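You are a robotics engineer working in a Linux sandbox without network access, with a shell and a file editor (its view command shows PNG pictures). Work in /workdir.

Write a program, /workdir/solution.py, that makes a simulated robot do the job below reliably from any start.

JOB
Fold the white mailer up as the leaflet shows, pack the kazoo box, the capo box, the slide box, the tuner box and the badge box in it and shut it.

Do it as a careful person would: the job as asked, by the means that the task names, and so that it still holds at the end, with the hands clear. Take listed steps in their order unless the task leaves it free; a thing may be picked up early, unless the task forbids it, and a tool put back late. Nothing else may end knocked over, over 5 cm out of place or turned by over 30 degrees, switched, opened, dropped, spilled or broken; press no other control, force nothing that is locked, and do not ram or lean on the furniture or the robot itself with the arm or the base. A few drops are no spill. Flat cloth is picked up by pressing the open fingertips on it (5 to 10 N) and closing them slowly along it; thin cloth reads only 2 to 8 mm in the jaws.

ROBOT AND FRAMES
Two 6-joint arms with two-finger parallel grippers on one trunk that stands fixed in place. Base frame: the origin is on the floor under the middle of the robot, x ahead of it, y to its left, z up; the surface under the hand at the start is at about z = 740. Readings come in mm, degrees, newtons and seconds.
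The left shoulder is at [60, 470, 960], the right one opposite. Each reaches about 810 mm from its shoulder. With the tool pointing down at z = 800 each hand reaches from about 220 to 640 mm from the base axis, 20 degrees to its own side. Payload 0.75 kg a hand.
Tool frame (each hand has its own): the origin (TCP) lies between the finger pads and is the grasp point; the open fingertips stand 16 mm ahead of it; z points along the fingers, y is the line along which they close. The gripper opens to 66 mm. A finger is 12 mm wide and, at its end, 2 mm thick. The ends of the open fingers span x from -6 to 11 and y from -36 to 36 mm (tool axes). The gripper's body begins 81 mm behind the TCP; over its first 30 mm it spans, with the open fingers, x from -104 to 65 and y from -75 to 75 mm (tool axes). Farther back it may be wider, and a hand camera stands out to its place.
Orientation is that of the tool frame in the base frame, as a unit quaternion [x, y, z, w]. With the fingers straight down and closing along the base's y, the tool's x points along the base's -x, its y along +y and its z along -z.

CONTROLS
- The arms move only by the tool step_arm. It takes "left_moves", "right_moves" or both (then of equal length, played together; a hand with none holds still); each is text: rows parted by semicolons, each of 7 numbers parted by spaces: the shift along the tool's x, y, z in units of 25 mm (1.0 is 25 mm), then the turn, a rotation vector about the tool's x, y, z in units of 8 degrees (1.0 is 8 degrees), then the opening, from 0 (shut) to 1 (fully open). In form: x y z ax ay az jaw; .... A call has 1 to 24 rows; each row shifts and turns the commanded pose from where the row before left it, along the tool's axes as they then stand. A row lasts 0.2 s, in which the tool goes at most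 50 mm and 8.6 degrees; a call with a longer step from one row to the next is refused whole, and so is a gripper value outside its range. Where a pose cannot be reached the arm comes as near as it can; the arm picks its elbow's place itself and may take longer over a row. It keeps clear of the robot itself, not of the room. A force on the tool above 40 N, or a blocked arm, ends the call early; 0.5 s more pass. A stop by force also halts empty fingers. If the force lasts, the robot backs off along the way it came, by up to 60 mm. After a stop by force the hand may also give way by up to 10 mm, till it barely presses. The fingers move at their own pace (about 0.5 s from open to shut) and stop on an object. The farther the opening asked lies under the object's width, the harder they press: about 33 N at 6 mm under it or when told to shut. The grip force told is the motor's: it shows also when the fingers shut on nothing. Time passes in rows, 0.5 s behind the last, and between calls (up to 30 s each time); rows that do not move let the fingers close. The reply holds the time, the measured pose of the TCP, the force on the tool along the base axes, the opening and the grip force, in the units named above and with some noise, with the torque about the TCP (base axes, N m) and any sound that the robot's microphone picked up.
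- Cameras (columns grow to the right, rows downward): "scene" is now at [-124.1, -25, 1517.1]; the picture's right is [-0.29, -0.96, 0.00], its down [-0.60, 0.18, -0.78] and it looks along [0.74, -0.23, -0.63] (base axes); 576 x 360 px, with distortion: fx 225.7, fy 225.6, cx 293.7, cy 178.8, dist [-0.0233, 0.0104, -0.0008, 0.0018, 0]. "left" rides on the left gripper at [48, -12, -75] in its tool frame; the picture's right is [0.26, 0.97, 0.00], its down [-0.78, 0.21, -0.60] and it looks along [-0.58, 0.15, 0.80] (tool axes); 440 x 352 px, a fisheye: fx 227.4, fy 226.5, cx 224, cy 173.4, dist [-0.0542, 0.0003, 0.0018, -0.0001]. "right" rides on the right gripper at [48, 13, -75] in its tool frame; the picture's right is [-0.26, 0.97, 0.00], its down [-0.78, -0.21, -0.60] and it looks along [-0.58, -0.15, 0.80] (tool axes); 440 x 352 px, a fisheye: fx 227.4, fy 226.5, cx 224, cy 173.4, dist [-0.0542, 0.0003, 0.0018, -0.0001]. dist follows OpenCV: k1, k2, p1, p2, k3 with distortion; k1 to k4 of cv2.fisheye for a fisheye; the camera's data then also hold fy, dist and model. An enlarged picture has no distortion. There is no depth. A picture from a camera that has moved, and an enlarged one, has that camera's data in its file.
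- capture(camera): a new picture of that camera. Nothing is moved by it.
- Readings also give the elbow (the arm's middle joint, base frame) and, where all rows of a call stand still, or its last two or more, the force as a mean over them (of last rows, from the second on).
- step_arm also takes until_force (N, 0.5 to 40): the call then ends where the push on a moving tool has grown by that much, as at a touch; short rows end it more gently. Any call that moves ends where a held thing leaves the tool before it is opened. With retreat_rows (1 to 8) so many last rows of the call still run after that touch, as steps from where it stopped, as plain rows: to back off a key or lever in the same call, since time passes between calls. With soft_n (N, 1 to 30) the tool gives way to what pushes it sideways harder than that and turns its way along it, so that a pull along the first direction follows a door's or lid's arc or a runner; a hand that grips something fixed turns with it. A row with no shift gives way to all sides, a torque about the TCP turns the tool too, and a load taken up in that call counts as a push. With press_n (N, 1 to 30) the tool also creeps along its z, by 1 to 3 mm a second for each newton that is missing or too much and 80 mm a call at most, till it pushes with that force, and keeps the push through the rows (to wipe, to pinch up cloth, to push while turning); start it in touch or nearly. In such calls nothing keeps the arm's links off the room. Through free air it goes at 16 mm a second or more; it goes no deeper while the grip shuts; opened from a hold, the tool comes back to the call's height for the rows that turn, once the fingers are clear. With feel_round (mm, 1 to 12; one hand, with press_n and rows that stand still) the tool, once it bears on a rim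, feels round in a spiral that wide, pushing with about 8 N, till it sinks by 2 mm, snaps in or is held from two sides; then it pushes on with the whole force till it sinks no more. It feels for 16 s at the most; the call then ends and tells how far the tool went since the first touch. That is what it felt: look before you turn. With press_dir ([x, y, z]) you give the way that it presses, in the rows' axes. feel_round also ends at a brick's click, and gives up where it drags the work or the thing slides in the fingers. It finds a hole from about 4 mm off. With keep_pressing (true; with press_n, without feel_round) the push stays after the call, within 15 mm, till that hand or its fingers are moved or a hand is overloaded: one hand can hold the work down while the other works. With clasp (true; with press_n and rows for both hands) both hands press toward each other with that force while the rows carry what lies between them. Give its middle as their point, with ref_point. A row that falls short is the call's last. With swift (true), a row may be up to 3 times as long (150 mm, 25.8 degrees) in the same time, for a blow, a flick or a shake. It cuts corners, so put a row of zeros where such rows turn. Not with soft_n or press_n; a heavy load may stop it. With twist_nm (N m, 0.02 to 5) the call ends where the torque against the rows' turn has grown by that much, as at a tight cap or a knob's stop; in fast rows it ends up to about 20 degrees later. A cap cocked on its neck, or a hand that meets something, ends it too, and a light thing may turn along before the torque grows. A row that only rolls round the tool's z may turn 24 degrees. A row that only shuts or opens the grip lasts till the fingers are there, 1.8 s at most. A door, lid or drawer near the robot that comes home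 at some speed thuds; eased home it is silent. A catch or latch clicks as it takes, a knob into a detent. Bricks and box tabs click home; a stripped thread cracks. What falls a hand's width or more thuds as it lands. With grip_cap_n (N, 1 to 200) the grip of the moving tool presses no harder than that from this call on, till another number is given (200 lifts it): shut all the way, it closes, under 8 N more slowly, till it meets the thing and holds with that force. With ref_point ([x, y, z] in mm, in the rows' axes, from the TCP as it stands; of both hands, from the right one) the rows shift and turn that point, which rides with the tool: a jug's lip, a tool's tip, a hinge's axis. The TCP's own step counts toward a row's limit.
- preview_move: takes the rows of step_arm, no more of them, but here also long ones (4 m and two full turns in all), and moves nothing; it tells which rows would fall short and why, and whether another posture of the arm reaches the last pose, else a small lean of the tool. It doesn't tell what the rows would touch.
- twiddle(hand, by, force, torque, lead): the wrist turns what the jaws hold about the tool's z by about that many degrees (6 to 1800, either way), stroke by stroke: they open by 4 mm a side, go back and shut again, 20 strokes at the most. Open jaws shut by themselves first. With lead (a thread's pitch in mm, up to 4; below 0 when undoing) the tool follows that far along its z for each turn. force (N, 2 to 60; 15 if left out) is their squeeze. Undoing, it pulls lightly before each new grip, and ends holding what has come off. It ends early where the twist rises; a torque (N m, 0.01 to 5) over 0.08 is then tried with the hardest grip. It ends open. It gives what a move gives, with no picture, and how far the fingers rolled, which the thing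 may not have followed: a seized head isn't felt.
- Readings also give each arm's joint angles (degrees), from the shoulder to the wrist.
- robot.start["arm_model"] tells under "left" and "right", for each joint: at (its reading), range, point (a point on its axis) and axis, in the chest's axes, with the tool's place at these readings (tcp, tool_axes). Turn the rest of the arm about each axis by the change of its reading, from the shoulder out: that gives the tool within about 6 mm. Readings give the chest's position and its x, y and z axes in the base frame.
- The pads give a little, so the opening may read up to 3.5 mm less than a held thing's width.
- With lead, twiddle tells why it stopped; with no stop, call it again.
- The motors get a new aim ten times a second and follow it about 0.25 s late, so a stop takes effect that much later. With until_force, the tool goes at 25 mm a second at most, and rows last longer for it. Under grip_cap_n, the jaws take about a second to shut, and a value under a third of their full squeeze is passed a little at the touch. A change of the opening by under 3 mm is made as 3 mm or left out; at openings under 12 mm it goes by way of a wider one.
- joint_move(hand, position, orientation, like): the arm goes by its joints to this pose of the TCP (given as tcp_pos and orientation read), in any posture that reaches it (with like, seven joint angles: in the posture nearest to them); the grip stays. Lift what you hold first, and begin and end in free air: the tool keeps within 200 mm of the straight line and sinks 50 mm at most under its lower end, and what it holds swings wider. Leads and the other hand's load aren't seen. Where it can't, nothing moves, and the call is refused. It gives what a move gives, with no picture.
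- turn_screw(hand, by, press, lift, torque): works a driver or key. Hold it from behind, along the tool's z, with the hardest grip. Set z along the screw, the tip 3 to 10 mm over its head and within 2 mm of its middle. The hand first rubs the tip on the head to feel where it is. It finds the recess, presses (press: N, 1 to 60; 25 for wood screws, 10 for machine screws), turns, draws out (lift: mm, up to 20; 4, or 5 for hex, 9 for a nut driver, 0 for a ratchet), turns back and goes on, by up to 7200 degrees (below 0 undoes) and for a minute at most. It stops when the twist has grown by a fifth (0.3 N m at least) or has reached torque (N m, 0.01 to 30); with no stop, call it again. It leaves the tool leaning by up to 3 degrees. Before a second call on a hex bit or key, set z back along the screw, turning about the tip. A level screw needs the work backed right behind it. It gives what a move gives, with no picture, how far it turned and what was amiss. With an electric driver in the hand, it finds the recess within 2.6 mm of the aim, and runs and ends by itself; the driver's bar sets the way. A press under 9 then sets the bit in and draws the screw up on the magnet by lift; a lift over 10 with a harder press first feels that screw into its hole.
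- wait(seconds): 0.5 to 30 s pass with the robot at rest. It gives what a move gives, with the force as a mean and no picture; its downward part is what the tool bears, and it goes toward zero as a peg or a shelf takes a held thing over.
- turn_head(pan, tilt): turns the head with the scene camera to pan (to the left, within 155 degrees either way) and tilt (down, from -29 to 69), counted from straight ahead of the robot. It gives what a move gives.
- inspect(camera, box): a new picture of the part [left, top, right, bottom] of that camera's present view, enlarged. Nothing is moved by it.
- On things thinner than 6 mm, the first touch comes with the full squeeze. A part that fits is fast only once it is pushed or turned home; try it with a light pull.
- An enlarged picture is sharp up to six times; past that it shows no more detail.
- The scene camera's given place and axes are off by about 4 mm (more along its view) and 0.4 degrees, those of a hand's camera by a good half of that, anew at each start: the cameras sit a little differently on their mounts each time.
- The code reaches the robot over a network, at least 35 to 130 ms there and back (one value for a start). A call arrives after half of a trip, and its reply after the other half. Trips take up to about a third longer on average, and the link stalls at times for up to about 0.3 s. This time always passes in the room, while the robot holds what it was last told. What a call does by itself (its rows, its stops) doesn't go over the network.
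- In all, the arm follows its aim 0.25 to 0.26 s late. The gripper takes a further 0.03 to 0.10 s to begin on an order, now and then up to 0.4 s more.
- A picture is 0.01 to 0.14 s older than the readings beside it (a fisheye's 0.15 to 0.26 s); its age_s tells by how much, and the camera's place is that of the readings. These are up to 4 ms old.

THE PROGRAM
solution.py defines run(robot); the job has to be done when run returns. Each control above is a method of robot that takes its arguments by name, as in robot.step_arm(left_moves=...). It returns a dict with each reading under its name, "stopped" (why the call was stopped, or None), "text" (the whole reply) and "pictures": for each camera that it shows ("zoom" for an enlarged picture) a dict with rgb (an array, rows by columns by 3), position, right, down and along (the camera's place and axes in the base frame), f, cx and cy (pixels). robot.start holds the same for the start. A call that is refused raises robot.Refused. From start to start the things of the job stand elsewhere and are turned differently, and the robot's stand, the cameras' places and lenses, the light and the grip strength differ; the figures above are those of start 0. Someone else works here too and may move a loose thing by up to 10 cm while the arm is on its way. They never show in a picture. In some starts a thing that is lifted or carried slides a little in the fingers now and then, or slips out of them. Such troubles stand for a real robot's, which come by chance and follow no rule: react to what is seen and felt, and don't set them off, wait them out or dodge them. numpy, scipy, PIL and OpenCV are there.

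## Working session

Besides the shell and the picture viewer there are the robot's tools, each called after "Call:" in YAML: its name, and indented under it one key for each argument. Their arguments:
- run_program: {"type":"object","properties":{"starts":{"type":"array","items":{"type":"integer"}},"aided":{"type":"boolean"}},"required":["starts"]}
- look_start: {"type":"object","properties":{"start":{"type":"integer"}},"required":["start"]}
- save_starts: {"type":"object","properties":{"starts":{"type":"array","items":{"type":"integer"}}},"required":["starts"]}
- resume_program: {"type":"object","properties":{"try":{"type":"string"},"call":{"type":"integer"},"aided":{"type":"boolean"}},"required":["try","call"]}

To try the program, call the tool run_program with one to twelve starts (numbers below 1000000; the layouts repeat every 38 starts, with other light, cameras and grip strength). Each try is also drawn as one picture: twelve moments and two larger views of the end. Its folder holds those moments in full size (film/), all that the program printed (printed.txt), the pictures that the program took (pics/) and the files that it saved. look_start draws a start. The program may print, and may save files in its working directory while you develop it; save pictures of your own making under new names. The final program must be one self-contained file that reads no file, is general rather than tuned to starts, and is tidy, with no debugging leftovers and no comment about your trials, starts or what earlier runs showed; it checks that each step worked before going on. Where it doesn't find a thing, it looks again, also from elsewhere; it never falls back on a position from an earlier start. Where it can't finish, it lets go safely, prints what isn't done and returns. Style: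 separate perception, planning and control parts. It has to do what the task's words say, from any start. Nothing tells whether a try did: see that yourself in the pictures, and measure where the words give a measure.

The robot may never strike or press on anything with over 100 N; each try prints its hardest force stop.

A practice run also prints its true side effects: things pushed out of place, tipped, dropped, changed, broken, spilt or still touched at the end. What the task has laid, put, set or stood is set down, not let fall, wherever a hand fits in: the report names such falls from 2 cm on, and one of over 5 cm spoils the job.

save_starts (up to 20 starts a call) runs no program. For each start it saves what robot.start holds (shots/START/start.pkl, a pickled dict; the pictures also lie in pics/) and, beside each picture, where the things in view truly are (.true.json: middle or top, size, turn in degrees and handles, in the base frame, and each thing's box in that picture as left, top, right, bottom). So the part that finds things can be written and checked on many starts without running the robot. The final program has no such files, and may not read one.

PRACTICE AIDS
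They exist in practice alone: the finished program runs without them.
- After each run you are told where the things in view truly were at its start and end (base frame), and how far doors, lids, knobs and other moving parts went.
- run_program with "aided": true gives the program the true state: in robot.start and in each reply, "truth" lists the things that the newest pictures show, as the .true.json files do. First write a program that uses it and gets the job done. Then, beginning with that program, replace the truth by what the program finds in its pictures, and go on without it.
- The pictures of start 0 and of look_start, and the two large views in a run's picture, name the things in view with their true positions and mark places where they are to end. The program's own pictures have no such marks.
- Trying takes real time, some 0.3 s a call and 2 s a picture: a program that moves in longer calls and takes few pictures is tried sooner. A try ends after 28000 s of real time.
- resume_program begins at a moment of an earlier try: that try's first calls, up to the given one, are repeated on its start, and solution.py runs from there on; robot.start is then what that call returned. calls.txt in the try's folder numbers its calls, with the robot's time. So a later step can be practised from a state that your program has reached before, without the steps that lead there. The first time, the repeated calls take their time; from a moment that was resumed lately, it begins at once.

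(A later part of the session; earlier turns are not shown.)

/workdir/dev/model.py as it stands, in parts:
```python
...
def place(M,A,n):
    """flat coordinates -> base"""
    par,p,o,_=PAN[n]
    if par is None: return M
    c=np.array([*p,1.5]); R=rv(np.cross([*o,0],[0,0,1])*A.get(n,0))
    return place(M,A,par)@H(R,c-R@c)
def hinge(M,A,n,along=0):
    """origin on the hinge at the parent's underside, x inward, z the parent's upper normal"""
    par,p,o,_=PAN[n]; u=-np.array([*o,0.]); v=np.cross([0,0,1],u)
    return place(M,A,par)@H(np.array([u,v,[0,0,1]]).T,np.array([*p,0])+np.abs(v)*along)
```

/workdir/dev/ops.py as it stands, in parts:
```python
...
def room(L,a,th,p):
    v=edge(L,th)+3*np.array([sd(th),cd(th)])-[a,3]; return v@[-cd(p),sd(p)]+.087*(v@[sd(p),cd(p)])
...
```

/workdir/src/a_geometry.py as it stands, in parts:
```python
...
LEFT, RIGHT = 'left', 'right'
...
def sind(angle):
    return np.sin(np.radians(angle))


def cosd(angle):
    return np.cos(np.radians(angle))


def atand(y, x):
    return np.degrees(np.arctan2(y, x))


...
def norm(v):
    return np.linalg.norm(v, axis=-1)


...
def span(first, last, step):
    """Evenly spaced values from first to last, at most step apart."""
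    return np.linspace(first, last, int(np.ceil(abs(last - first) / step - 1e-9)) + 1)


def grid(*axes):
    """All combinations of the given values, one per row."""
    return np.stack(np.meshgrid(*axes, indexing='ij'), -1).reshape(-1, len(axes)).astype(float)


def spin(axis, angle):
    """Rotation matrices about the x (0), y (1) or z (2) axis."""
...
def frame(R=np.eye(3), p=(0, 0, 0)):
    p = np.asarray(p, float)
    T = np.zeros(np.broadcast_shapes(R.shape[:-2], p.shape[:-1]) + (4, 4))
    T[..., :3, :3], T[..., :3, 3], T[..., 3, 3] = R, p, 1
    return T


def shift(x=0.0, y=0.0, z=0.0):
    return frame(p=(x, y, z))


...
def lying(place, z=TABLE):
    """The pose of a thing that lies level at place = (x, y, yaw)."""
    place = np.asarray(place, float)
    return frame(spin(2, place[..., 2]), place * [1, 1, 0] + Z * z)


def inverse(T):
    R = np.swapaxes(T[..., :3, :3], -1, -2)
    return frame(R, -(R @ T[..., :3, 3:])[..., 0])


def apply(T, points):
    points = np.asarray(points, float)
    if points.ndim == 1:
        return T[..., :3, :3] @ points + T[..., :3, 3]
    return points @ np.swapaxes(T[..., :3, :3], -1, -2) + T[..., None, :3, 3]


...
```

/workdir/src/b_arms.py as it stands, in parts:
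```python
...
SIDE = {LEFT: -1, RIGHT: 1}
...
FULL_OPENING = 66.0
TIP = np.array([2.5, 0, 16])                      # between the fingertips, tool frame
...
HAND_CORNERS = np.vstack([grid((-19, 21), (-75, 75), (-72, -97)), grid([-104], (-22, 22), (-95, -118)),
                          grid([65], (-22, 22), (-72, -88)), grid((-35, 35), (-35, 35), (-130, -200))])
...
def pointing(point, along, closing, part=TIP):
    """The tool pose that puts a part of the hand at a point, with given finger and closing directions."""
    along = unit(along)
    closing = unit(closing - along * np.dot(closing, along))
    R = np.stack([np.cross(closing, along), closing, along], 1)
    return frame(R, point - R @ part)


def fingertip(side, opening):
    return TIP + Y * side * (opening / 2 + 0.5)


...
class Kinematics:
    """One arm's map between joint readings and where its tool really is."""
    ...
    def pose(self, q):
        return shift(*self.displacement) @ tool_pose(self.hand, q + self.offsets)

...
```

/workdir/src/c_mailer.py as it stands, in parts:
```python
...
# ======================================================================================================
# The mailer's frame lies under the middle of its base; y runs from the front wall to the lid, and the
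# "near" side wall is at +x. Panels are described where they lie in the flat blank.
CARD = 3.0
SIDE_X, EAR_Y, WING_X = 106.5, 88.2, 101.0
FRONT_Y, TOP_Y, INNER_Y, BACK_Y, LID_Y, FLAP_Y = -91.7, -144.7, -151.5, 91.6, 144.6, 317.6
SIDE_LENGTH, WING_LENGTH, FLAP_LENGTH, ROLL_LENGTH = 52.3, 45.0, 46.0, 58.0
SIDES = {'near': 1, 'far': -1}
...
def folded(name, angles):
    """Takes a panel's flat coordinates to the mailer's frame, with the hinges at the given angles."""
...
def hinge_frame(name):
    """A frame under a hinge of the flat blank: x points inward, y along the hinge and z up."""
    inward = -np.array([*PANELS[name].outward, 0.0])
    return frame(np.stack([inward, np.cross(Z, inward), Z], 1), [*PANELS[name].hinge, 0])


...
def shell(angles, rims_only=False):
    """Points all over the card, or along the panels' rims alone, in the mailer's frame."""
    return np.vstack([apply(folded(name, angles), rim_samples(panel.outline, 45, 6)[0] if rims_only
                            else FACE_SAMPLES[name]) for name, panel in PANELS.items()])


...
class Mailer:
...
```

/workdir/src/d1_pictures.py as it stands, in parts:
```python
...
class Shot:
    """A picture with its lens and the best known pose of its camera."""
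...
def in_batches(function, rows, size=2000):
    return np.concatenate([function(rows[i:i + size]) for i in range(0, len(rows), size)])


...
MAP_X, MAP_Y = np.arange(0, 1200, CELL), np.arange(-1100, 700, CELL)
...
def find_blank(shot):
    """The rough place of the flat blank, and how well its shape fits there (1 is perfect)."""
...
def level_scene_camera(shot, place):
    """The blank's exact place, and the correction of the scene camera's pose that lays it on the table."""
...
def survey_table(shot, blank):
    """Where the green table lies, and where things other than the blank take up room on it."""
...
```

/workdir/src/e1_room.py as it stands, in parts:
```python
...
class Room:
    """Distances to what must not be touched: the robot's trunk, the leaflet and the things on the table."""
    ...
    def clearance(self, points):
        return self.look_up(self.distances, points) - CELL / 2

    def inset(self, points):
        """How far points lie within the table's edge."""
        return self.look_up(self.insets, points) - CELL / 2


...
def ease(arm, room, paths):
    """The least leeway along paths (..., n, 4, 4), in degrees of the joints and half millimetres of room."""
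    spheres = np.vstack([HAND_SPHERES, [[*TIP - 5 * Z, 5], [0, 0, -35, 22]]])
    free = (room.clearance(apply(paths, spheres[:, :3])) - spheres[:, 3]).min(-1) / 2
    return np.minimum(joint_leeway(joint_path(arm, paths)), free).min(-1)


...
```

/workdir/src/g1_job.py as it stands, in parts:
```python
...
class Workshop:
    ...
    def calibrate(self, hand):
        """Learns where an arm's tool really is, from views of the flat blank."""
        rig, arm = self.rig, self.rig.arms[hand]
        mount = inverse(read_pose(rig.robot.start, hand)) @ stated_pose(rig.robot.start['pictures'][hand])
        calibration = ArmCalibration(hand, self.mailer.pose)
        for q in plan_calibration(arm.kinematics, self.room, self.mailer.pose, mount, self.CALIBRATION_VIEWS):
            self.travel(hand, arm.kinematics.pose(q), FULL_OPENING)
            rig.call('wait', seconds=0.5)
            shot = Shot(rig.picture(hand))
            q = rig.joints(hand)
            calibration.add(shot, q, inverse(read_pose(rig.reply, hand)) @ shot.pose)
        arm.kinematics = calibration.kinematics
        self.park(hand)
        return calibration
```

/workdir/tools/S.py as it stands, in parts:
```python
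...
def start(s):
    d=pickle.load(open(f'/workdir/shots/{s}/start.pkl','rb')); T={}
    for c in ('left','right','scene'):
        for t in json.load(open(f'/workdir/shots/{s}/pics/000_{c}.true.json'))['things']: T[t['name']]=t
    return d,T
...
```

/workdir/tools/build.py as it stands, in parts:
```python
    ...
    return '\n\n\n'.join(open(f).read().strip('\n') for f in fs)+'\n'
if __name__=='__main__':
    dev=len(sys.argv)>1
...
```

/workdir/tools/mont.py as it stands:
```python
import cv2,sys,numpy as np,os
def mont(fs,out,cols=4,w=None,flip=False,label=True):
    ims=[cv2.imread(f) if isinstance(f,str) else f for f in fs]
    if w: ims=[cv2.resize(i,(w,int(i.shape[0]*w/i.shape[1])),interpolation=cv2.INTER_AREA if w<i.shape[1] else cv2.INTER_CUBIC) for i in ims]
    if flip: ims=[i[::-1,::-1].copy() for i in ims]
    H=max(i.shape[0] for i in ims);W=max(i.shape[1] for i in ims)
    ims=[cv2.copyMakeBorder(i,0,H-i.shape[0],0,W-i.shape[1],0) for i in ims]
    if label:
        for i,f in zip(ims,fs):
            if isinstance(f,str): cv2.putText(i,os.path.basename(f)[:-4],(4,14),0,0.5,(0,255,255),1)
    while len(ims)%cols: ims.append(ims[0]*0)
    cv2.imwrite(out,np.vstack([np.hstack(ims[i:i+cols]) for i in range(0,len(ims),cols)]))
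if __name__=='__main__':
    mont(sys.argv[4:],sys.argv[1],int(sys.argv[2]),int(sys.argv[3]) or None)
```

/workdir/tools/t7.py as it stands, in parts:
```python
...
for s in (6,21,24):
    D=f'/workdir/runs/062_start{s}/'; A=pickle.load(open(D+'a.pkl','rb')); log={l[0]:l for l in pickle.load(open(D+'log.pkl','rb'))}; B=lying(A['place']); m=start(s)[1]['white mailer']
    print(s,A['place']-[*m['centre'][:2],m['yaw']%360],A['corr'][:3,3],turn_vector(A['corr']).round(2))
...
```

View /workdir/view/a.png

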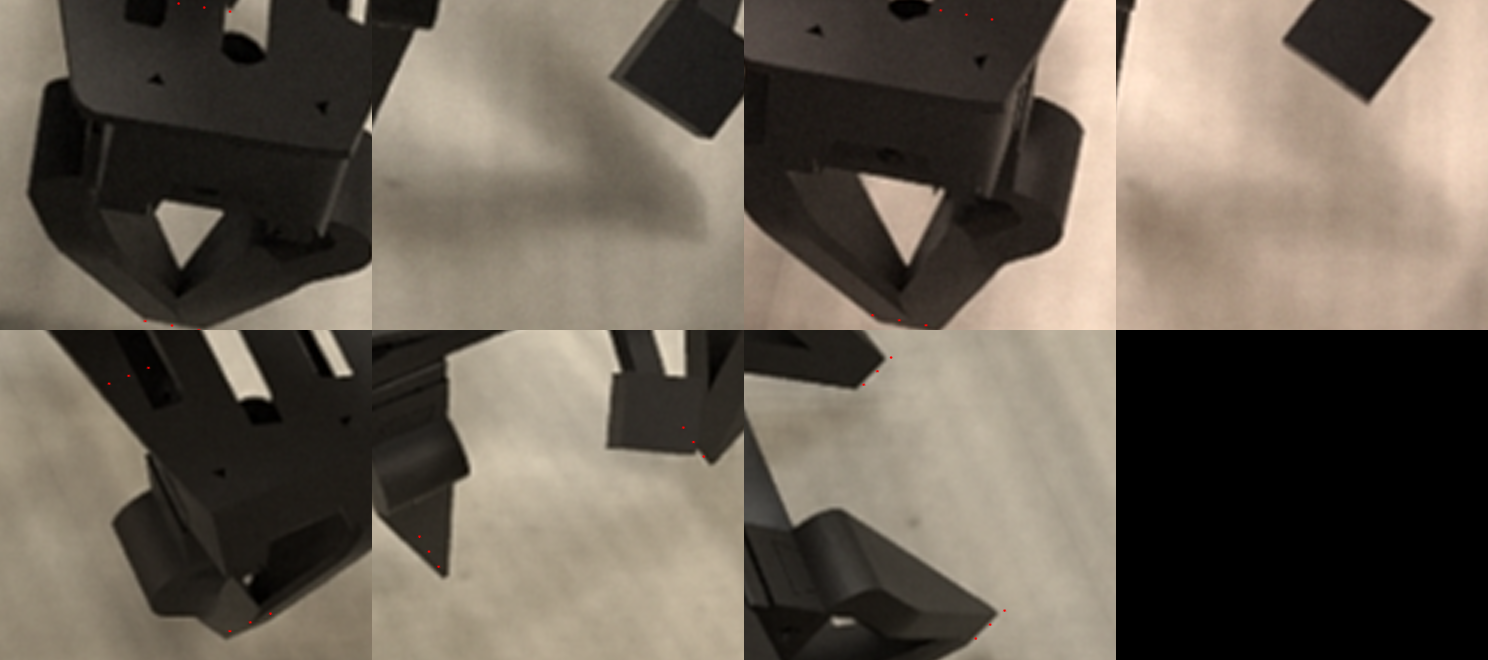

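```bash
cd /workdir/src && cat > e2_strokes.py <<'E'
# ======================================================================================================
# Planning: the strokes of the hands, in the mailer's frame
# ======================================================================================================

AMPLE = 12.0        # leeway beyond which a place or variant is no better


def leaning(angle, toward):
    """A finger direction that is turned from straight down toward a level direction."""
    return toward * sind(angle) - Z * cosd(angle)


class Stroke:
    """One hand's way of doing one thing to the mailer. It has variants, of which the first are preferred."""
    hand, variants = RIGHT, [1, -1]
    base, variant = np.eye(4), None

    def keys(self):
        """Poses that outline the stroke."""
        raise NotImplementedError

    def merits(self, arms, room, poses):
        """The leeway of each variant for each pose of the mailer."""
        self.base, paths = np.eye(4), []
        for self.variant in self.variants:
            paths.append(self.keys())
        paths = np.array(paths)
        grazing = apply(paths, HAND_CORNERS)[..., 2].min((1, 2)) < 2
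        leeway = in_batches(lambda some: ease(arms[self.hand], room, some[:, None, None] @ paths), poses, 200)
        return np.minimum(leeway, AMPLE) - 100 * grazing - 0.4 * np.arange(len(paths)) / 2

    def bind(self, arms, room, pose):
        """Picks the best variant, and from now on gives poses in the base frame."""
        merits = self.merits(arms, room, pose[None])[0]
        self.base, self.variant = pose, self.variants[merits.argmax()]
        return self


class Straddle(Stroke):
    """One finger pins the card inside a hinge while the other takes the panel by its edge and folds it.

    A low panel is lifted by leaning the hand with the edge stuck to the outer finger; a steep one is pushed over.
    The path is a list of (lean, opening). In a section across the hinge, u runs inward from it.
    """
    variants = [(sign, roll) for roll in (0, 8, -8, 16, -16, 24, -24) for sign in (1, -1)]
    FLAT, STEEP, LANDING_LEAN = 7, 43, -6.5

    def __init__(self, crease, angle):
        self.hinge, self.length, self.angle = hinge_frame(crease.panel), crease.length, angle
        self.flat, self.lifting = angle < self.FLAT, angle < self.STEEP
        self.pin = min(64 + self.edge(angle)[0], self.length + 9)
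        if self.lifting:
            self.pin = min(self.pin - 2.5, crease.widest_pin)
            self.path = self.lifting_path(crease.first_lean if self.flat else crease.lean)
        else:
            self.path = self.pushing_path(crease.overbend)

    def edge(self, angle, face=-1):
        """The section point of the panel's free edge, on its outer (-1) or inner (1) face."""
        return np.array([-self.length * cosd(angle) + face * CARD / 2 * sind(angle),
                         CARD / 2 + self.length * sind(angle) + face * CARD / 2 * cosd(angle)])

    def lifting_path(self, last_lean):
        lean = np.arange(0, last_lean + 0.1, 1.5)
        height = max(self.length * sind(self.angle) - CARD, 0)
        u, z = self.pin + height * sind(lean), CARD / 2 + height * cosd(lean)
        along = z * sind(lean) - u * cosd(lean)
        opening = np.sqrt(np.maximum(along ** 2 - u ** 2 - z ** 2 + self.length ** 2, 0)) - along - 0.087 * height
        return list(zip(lean, np.minimum(opening, FULL_OPENING)))

    def pushing_path(self, last_angle):
        path, pin, radius = [], np.array([self.pin, CARD]), min(0.62 * self.length, 0.75 * self.pin)

        def from_finger(point, lean):
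            return (point - pin) @ [-cosd(lean), sind(lean)], (point - pin) @ [sind(lean), cosd(lean)]

        def gap(angle, lean):
            across, up = from_finger(self.edge(angle, 1), lean)
            return across + 0.087 * up

        for angle in np.arange(self.angle, last_angle + 0.1, 3.0):
            outward = -np.array([sind(angle), cosd(angle)])
            touch = np.array([-radius * cosd(angle), CARD / 2 + radius * sind(angle)]) + CARD / 2 * outward - pin
            lean = np.clip(min((angle - max(self.angle, 60)) * 0.8, atand(touch[1], -touch[0])), 0, 46)
            while angle > 120 and gap(angle, lean) < 2 and lean < 46:
                lean += 0.5
            if angle > 120 and gap(angle, lean) < 0:
                break
            across, up = from_finger(self.edge(angle), lean)
            opening = across - 0.087 * max(up, 0) if angle - lean < 95 else (
                (CARD / 2 - outward @ [self.pin, CARD / 2]) / (outward @ [-cosd(lean), sind(lean)]))
            path.append((lean, min(opening, FULL_OPENING)))
        return path

    def pad(self, opening):
        """The part of the inner finger that bears on the card."""
        sign, roll = self.variant
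        return fingertip(sign, opening) - 6 * np.sign(roll) * X

    def at(self, lean=0.0, opening=FULL_OPENING, z=1.0, back=0.0):
        sign, roll = self.variant
        R = pointing(np.zeros(3), leaning(lean, -X), sign * X)[:3, :3] @ spin(1, roll)
        return self.base @ self.hinge @ frame(R, np.array([self.pin - back, 0, z]) - R @ self.pad(opening))

    def clear_path(self):
        """The path, as far as the gripper's body stays off the table."""
        return [step for step in self.path if apply(self.at(*step), HAND_CORNERS)[:, 2].min() > self.base[2, 3] + 5]

    def keys(self):
        steps = [step for step in self.path if step[0] < 47]
        first = self.LANDING_LEAN if self.flat else 0
        return [self.at(first, z=85), self.at(first, z=4)] + [self.at(*steps[i]) for i in (len(steps) // 2, -1)]


class EarRoll(Stroke):
    """Pinches an ear from above and swings it far in, past where it is to rest."""
    OVERBEND, RADIUS, DEPTH, WALL = 158, 42, 13, 83

    def __init__(self, side, end, angles):
        self.name, self.wall, self.side, self.end = f'{side} {end} ear', f'{side} wall', SIDES[side], -1 if end == 'front' else 1
        self.angle = angles[self.name]
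        held = np.array([self.side * (156.8 - self.DEPTH / 2), self.end * (EAR_Y + self.RADIUS), CARD / 2])
        drawn = apply(folded(self.name, angles), held) - apply(folded(self.name, {**angles, self.wall: self.WALL}), held)
        self.drawn = shift(*drawn[:2])

    def at(self, angle, depth=DEPTH):
        point = np.array([self.side * (156.8 - depth), self.end * (EAR_Y + self.RADIUS), CARD / 2])
        return (self.base @ self.drawn @ folded(self.name, {self.wall: self.WALL, self.name: angle})
                @ pointing(point, -self.side * X, self.variant * Z))

    def keys(self):
        return [self.at(self.angle, -50)] + [self.at(a) for a in np.linspace(self.angle, self.OVERBEND, 5)]


class WallGrip(Stroke):
    """Pinches a side wall from above, to hold or to move the whole mailer."""
    DEPTH = 23

    def __init__(self, side, y, angle, variants, stations=(np.eye(4),)):
        self.name, self.side, self.y, self.angle = f'{side} wall', SIDES[side], y, angle
        self.variants, self.stations = variants, stations

    def at(self, angle=None, depth=DEPTH, moved=np.eye(4)):
        sign, lean = self.variant
        point = np.array([self.side * (SIDE_X + SIDE_LENGTH - depth), self.y, CARD / 2])
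        return (self.base @ moved @ folded(self.name, {self.name: self.angle if angle is None else angle})
                @ pointing(point, -self.side * X * cosd(lean) - Y * sind(lean), sign * Z))

    def keys(self):
        return ([self.at(depth=-55), self.at()] + [self.at(91, moved=moved) for moved in self.stations]
                + [self.at(91, -55, self.stations[-1])])


class Drag(Stroke):
    """Slides the flat blank with shut fingertips pressed on its base."""
    variants = [(heading, lean) for lean in (0, 25, -25) for heading in (0, 90, 180, 270)]

    def __init__(self, move):
        self.move = move

    def at(self, share, z):
        heading, lean = self.variant
        R = spin(2, heading)
        return self.base @ pointing(self.move * share + [0, 20, z], leaning(lean, R @ X), R @ Y)

    def keys(self):
        return [self.at(0, 80), self.at(0, 4), self.at(0.5, 4), self.at(1, 4), self.at(1, 80)]


class FrontRoll(Stroke):
    """The shut left fingers get under the creased end, lift the front wall and push the inner wall over it.

    Meanwhile the right hand may slide the tray toward the left arm. Steps are (u, z, share of the slide).
    """
    hand, variants = LEFT, [1]
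    ALONG, LEAN = 72, 33

    def __init__(self, crease, slide):
        self.slide = slide
        end_u, end_z = -53 - 61 * cosd(crease), CARD / 2 + 61 * sind(crease)
        touch = end_u - 5 + (end_z - 11.3) * 0.445
        self.approach = [(-135, 100, 0), (-130, 40, 0), (touch - 15, 9, 0)]
        self.lift = [(touch + 3, 9, 0), (touch + 11, 22, 0)] + self.arc(22, 82)
        self.erect = self.arc(92, 102) + self.over(135, 155)
        self.turn_in = self.over(165, 215)
        self.leave = [(15, 72, 1), (-60, 120, 1)]

    @staticmethod
    def arc(first, last):
        angle = np.arange(first, last + 1, 10)
        radius = np.interp(angle, [20, 35, 50, 75, 100], [92, 83, 78, 78, 86])
        return list(zip(-radius * cosd(angle), CARD / 2 + radius * sind(angle), np.interp(angle, [32, 62, 82], [0, 0.6, 1])))

    @staticmethod
    def over(first, last):
        return [(3 - 40 * cosd(a) - 4 * sind(a), 57 + 40 * sind(a) - 4 * cosd(a), 1) for a in range(first, last + 1, 10)]

    def moved(self, share):
        return shift(y=-self.slide * share)

    def at(self, u, z, share):
        return (self.base @ self.moved(share) @ hinge_frame('front wall')
                @ pointing(np.array([u, -self.ALONG, z]), leaning(self.LEAN, X), Y))

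    def keys(self):
        return [self.at(*step) for step in self.approach + self.lift[3::2] + self.turn_in[1::2]]


class TuckIn(Stroke):
    """Straddles the front wall and draws the inner wall down against it. Steps are (u, z, lean, opening)."""
    variants = [-1]
    ALONG = -50
    HOVER = [(75, 115, 25, 66), (49, 75, 25, 66)]
    LAND = [(48, 50, 25, 66), (47, 40, 25, 66), (44, 31, 22, 66)]
    DRAW = [(44, 31, 22, 66), (37, 21, 15, 54), (27, 13, 10, 36), (18, 10, 5, 20), (9, 10, 0, 9)]

    def __init__(self, slide=0):
        self.moved = shift(y=-slide)

    def at(self, u, z, lean, opening):
        return self.base @ self.moved @ hinge_frame('front wall') @ pointing(
            np.array([u, -self.ALONG, z]), leaning(lean, -X), self.variant * X, fingertip(self.variant, opening))

    def keys(self):
        return [self.at(*step) for step in self.HOVER + self.DRAW[::2]] + [self.at(25, 100, 0, 44)]


class Latch(Stroke):
    """Squeezes the double front wall and rocks it, which drops its tabs into their slots."""
    variants = [-1, 1]

    def __init__(self, along=0):
        self.along = along

    def at(self, z, lean=0):
        return self.base @ hinge_frame('front wall') @ pointing(
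            np.array([3.4, -self.along, z]), leaning(lean, -X), self.variant * X)

    def keys(self):
        return [self.at(100), self.at(9), self.at(9, 20)]


class Clamp(Stroke):
    """The left hand holds the tray down by its near wall."""
    hand, variants = LEFT, [1]

    def at(self, depth, back=0):
        return self.base @ pointing(np.array([SIDE_X, -35 - back, 53.5 - depth]), leaning(42, Y), X)

    def keys(self):
        return [self.at(-70, 30), self.at(20), self.at(-40, 120)]


class EarFlatten(Stroke):
    """Sweeps a back ear flat against its side wall, so that it springs back to a right angle."""
    variants = [-1]
    OVERBEND = 184

    def __init__(self, side, angle):
        self.side, self.name, self.wall, self.angle = SIDES[side], f'{side} back ear', f'{side} wall', angle

    def at(self, angle, up=0):
        point = apply(folded(self.name, {self.wall: 89, self.name: angle}), [self.side * 156.8, EAR_Y + 40, -8])
        return self.base @ pointing(point + up * Z, leaning(15, -Y), self.variant * X, TIP - 18 * Z)

    def keys(self):
        return [self.at(self.angle - 16, 70)] + [self.at(a) for a in np.linspace(self.angle - 16, self.OVERBEND, 3)]


class LidLift(Stroke):
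    """Pinches the tuck flap and swings the lid up by it, which creases the back wall."""
    variants = [(sign, lean) for lean in (0, 15, 30, 40) for sign in (1, -1)]
    TOP, RELEASE = 95, 33

    def __init__(self, angles):
        self.flap, self.start = angles['flap'], angles['back wall']

    def at(self, angle, depth=18):
        sign, lean = self.variant
        angles = {'back wall': min(angle, 90), 'lid': max(angle - 90, 0), 'flap': self.flap - 12 * min(angle / 70, 1)}
        tension = folded('back wall', {'back wall': angle})[:3, 1] * 2 * min(angle / 20, 1)
        return self.base @ shift(*tension) @ folded('flap', angles) @ pointing(
            np.array([0, FLAP_Y + FLAP_LENGTH - depth, CARD / 2]), -X * sind(lean) - Y * cosd(lean), sign * Z)

    def keys(self):
        return [self.at(0, -55)] + [self.at(a) for a in (0, 25, 50, 75, self.TOP + 3)]


class LidPush(Stroke):
    """The shut right fingers push the lid over from behind.

    Steps are (back wall angle, lid angle, distance along the lid, lean of the hand, distance off the lid).
    """
    variants = [-1]
    SWEEP = [[(50, 4, 145, 66), (62, 6, 140, 62), (80, 8, 120, 60)], [(88, 14, 70, 58), (91, 28, 60, 45)],
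             [(92, 50, 60, 25)], [(91, 60, 80, 12), (91, 65, 100, 10)]]

    def at(self, wall, lid, distance, lean, off=0):
        point = apply(folded('lid', {'back wall': wall, 'lid': lid}), [0, LID_Y + distance, -off])
        return self.base @ pointing(point, leaning(lean, -Y), -X, TIP + 5 * X)

    def approach(self, wall, lid):
        lean = np.interp(wall + lid, [35, 90, 140], [70, 60, 25])
        return [shift(z=70) @ self.at(wall, lid, 260, lean, 25), self.at(wall, lid, 215, lean, 30),
                self.at(wall, lid, 145, lean, 15)]

    def keys(self):
        return self.approach(30, 0) + [self.at(*part[-1]) for part in self.SWEEP] + [self.at(91, 90, 100, 5)]


class FlapTuck(Stroke):
    """The shut left fingers first back up the tray, then push the tuck flap in behind the front wall."""
    hand, variants = LEFT, [1]

    def stop(self, y, z):
        return self.base @ pointing(np.array([20, y, z]), leaning(48, Y), X, TIP + 3 * X)

    def at(self, lid, distance, below):
        point = apply(folded('lid', {'back wall': 89, 'lid': lid}), [20, LID_Y + distance, CARD / 2 + below])
        return self.base @ pointing(point, leaning(52, Y), X)

    def keys(self):
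        return [self.stop(-150, 110), self.stop(-95, 30), self.stop(-150, 50), self.at(65, 163, 29), self.at(81, 169, 17)]


class Packing(Stroke):
    """Stands for putting things anywhere in the tray."""

    def keys(self):
        return [self.base @ pointing(np.array([x, y, z]), -Z, self.variant * X)
                for x, y in ((-68, 5), (62, -32), (62, 38)) for z in (9, 85)]
E
cat > e3_stations.py <<'E'
# ======================================================================================================
# Planning: where the mailer has to lie for each step
# ======================================================================================================

@dataclass
class Crease:
    """How a panel is folded by straddling its hinge."""
    panel: str
    length: float
    enough: float           # rest angle to reach
    overbend: float         # angle to which it is pushed for that
    squeeze: float          # N on the edge while lifting
    press: float            # N on the pinning finger
    first_lean: float = 33
    lean: float = 52
    widest_pin: float = 14


CREASES = {crease.panel: crease for crease in (
    [Crease(f'{side} wall', SIDE_LENGTH, 72, 175, 10, 20) for side in SIDES]
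    + [Crease(f'{side} wing', WING_LENGTH, 86, 172, 7.5, 18) for side in SIDES]
    + [Crease('flap', FLAP_LENGTH, 66, 140, 10, 18), Crease('wall top', 56, 18, 0, 7.5, 21, 45, 45, 5.5)])}
SLIDES = (0, 45, 90)
FOOTING = np.array([(x, y, 0) for x in (-90, 90) for y in (-80, 200)], float)


def roll_strokes(angles, slide):
    grip = WallGrip('near', 55, min(angles['near wall'] - 3, 75), [(1, 25)], [np.eye(4), shift(y=-slide)])
    return [grip, FrontRoll(angles['wall top'] + angles['inner wall'], slide), TuckIn(slide)]


@dataclass
class Task:
    """What a step asks of the mailer's place."""
    ways: list              # alternatives, each a list of strokes
    footing: np.ndarray = field(default_factory=lambda: FOOTING)    # points that need the table under them

    def way_merits(self, arms, room, places):
        poses = lying(places)
        return np.array([np.min([stroke.merits(arms, room, poses).max(1) for stroke in way], 0) - 0.5 * i
                         for i, way in enumerate(self.ways)])

    def leeway(self, arms, room, places, angles):
        """The leeway of hands and card at each place."""
        leeway = np.minimum(card_leeway(room, places, angles), room.inset(apply(lying(places), self.footing)).min(1) / 2)
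        hopeful = leeway > -3
        if hopeful.any():
            leeway[hopeful] = np.minimum(leeway[hopeful], self.way_merits(arms, room, places[hopeful]).max(0))
        return leeway


def card_leeway(room, places, angles):
    rims = shell(angles, rims_only=True)
    return in_batches(lambda some: room.clearance(apply(lying(some), rims)).min(1), places) / 2


def folding_task(name, angles):
    crease, now = CREASES[name], angles[name]
    stages = [now] + [angle for angle in (30, 55, 74) if now + 5 < angle < crease.enough + 4]
    outer_finger = apply(hinge_frame(name), [[-crease.length - 8, along, 0] for along in (-10, 10)])
    return Task([[Straddle(crease, angle) for angle in stages]],
                np.vstack([FOOTING, outer_finger]) if now < Straddle.FLAT else FOOTING)


def task_for(step, angles):
    if step in CREASES:
        return folding_task(step, angles)
    if step.endswith('ear'):
        return Task([[EarRoll(*step.split()[:2], angles)]])
    if step == 'front wall':
        return Task([roll_strokes(angles, slide) for slide in SLIDES])
    if step == 'latch':
        return Task([[Latch()]])
    closing = [LidPush(), FlapTuck()]
    if step == 'back wall':
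        return Task([[Clamp(), LidLift(angles), Packing()] + [EarFlatten(side, 70) for side in SIDES] + closing])
    return Task([closing])


# The steps in their order, with the angles at which each leaves the card.
AGENDA = {
    'near wall': {'near wall': 75}, 'far wall': {'far wall': 75},
    'far front ear': {'far front ear': 75}, 'far back ear': {'far back ear': 75},
    'near front ear': {'near front ear': 75}, 'near back ear': {'near back ear': 75},
    'wall top': {'wall top': 22},
    'front wall': {'front wall': 90, 'wall top': 72, 'inner wall': 108, 'near wall': 89, 'far wall': 89,
                   'near front ear': 90, 'far front ear': 90},
    'latch': {'wall top': 80, 'inner wall': 100},
    'far wing': {'far wing': 90}, 'near wing': {'near wing': 90}, 'flap': {'flap': 70},
    'back wall': {'back wall': 30, 'flap': 66, 'near back ear': 90, 'far back ear': 90},
    'lid': {'back wall': 89, 'lid': 92, 'flap': 88}}


class StationPlanner:
    """Chooses places for the mailer that suit a step, and as many of the following steps as may be."""
    PLACES = grid(span(290, 560, 15), span(-540, -90, 15), span(160, 214, 6))
    ENOUGH, GOOD = 1.0, 6.0

    def __init__(self, arms, room):
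        self.arms, self.room, self.tables = arms, room, {}

    def suits(self, step, mailer):
        return task_for(step, mailer.angles).leeway(self.arms, self.room, mailer.place[None], mailer.angles)[0]

    def outlook(self, step, angles):
        """For every place, how many of the following steps could be done there too."""
        angles, count, still = dict(angles), 0, 1.0
        for name in list(AGENDA)[list(AGENDA).index(step):]:
            if name != step:
                if name not in self.tables:
                    self.tables[name] = task_for(name, angles).leeway(self.arms, self.room, self.PLACES, angles)
                still = np.minimum(still, np.clip(self.tables[name] / self.GOOD, 0, 1))
                count = count + still
            angles.update(AGENDA[name])
        return count

    def way_is_free(self, mailer, places):
        leeway = card_leeway(self.room, places, mailer.angles)
        return leeway.min() >= min(leeway[0] - 1.5, 1)

    def mover(self, mailer, place):
        """A bound stroke that takes the mailer to a place, and its leeway."""
        places = np.linspace(mailer.place, place, 9)
        if not self.way_is_free(mailer, places):
            return None, -np.inf
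        moves = inverse(mailer.pose) @ lying(places)
        strokes = [WallGrip(side, y, min(mailer.angles[f'{side} wall'] + 6, 89), variants, moves[::2])
                   for side in SIDES if mailer.angles[f'{side} wall'] > 55 for y in (15, -15)
                   for variants in [[(sign, lean) for lean in (0, 15, -15, 30, -30) for sign in (1, -1)]]]
        strokes = strokes or [Drag(moves[-1][:3, 3])]
        merits = [stroke.merits(self.arms, self.room, mailer.pose[None]).max() - 0.3 * i for i, stroke in enumerate(strokes)]
        return strokes[np.argmax(merits)].bind(self.arms, self.room, mailer.pose), max(merits)

    def next_move(self, step, mailer):
        """The best reachable place for a step, as (worth, place, stroke that gets there), or None."""
        can_turn = max(mailer.angles[f'{side} wall'] for side in SIDES) > 55
        places = self.PLACES if can_turn else np.unique(self.PLACES * [1, 1, 0] + Z * mailer.place[2], axis=0)
        leeway = task_for(step, mailer.angles).leeway(self.arms, self.room, places, mailer.angles)
        worth = 2 * np.minimum(leeway, self.GOOD) + 0.3 * leeway - 0.008 * norm((places - mailer.place) * [1, 1, 2])
        worth += self.outlook(step, mailer.angles) if can_turn else 0
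        for i in np.argsort(-worth)[:150]:
            if leeway[i] > -2:
                stroke, merit = self.mover(mailer, places[i])
                if merit > 0:
                    return worth[i], places[i], stroke
        return None
E
cd ../tools; cat > t9.py <<'E'
from S import *
def room_for(s):
    d,T=start(s); sh=Shot(d['pictures']['scene']); m=T['white mailer']; p=np.array([*m['centre'][:2],m['yaw']%360]); p0,_=find_blank(sh)
    p1,C,_=level_scene_camera(sh,p0); sh=Shot(d['pictures']['scene'],C); sv=survey_table(sh,lying(p1))
    keep=ndimage.binary_opening(sv.clutter,iterations=6); y=np.meshgrid(MAP_X,MAP_Y,indexing='ij')[1]; sv.clutter=sv.clutter&((y>30)|(y<-600))
    return p1,sv
if __name__=='__main__':
  arms={h:Kinematics(h) for h in SIDE}
  for s in map(int,sys.argv[1:]):
    t=time.time(); p,sv=room_for(s); room=Room(sv); P=StationPlanner(arms,room); m=Mailer(p); out=[]
    steps=list(AGENDA)
    if P.suits('near wall',m)<P.ENOUGH and (P.suits('far wall',m)>=P.ENOUGH or (P.next_move('far wall',m) or [-99])[0]>(P.next_move('near wall',m) or [-99])[0]): steps[:2]=steps[1::-1]
    for st in steps:
        e=P.suits(st,m)
        if e<P.ENOUGH:
            r=P.next_move(st,m)
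            if r is None: out.append(f'FAIL {st} {e:.0f}')
            else: m.place=r[1]; out.append('%s:%s(%.0f,%.0f,%.0f)%.0f'%(st.replace(' ','_'),type(r[2]).__name__[0],*m.place,P.suits(st,m)))
        if st=='front wall':
            k=task_for(st,m.angles).way_merits(arms,room,m.place[None])[:,0].argmax(); m.place=m.place+np.r_[(m.pose@shift(y=-SLIDES[k])-m.pose)[:2,3],0]; out.append(f's{SLIDES[k]}')
        m.angles.update(AGENDA[st])
    print(s,p.round().astype(int),' '.join(out),'%.0fs'%(time.time()-t),flush=True)
E
python3 t9.py 24 6 0 27 21
```

```text
24 [ 392 -128  195] far_wall:D(365,-210,195)11 near_wall:W(425,-300,190)9 s90 7s
6 [ 296 -419  156] FAIL near wall -29 FAIL far wall -29 far_front_ear:W(335,-420,178)12 near_front_ear:W(365,-540,160)4 near_back_ear:W(380,-405,190)5 FAIL front wall -50 s0 FAIL back wall -50 lid:W(320,-285,178)5 7s
0 [ 489 -306  195] far_wall:D(470,-465,195)8 near_wall:W(515,-465,214)11 far_back_ear:W(455,-270,184)11 s90 near_wing:W(470,-180,190)7 6s
27 [ 323 -348  218] near_wall:W(425,-345,178)11 FAIL front wall -50 s0 FAIL back wall -50 FAIL lid -50 6s
21 [ 377 -351  154] near_wall:D(380,-405,154)1 near_back_ear:W(425,-375,184)11 front_wall:W(410,-300,190)1 s90 far_wing:W(395,-255,184)11 FAIL back wall -5 lid:W(335,-255,184)5 5s
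```

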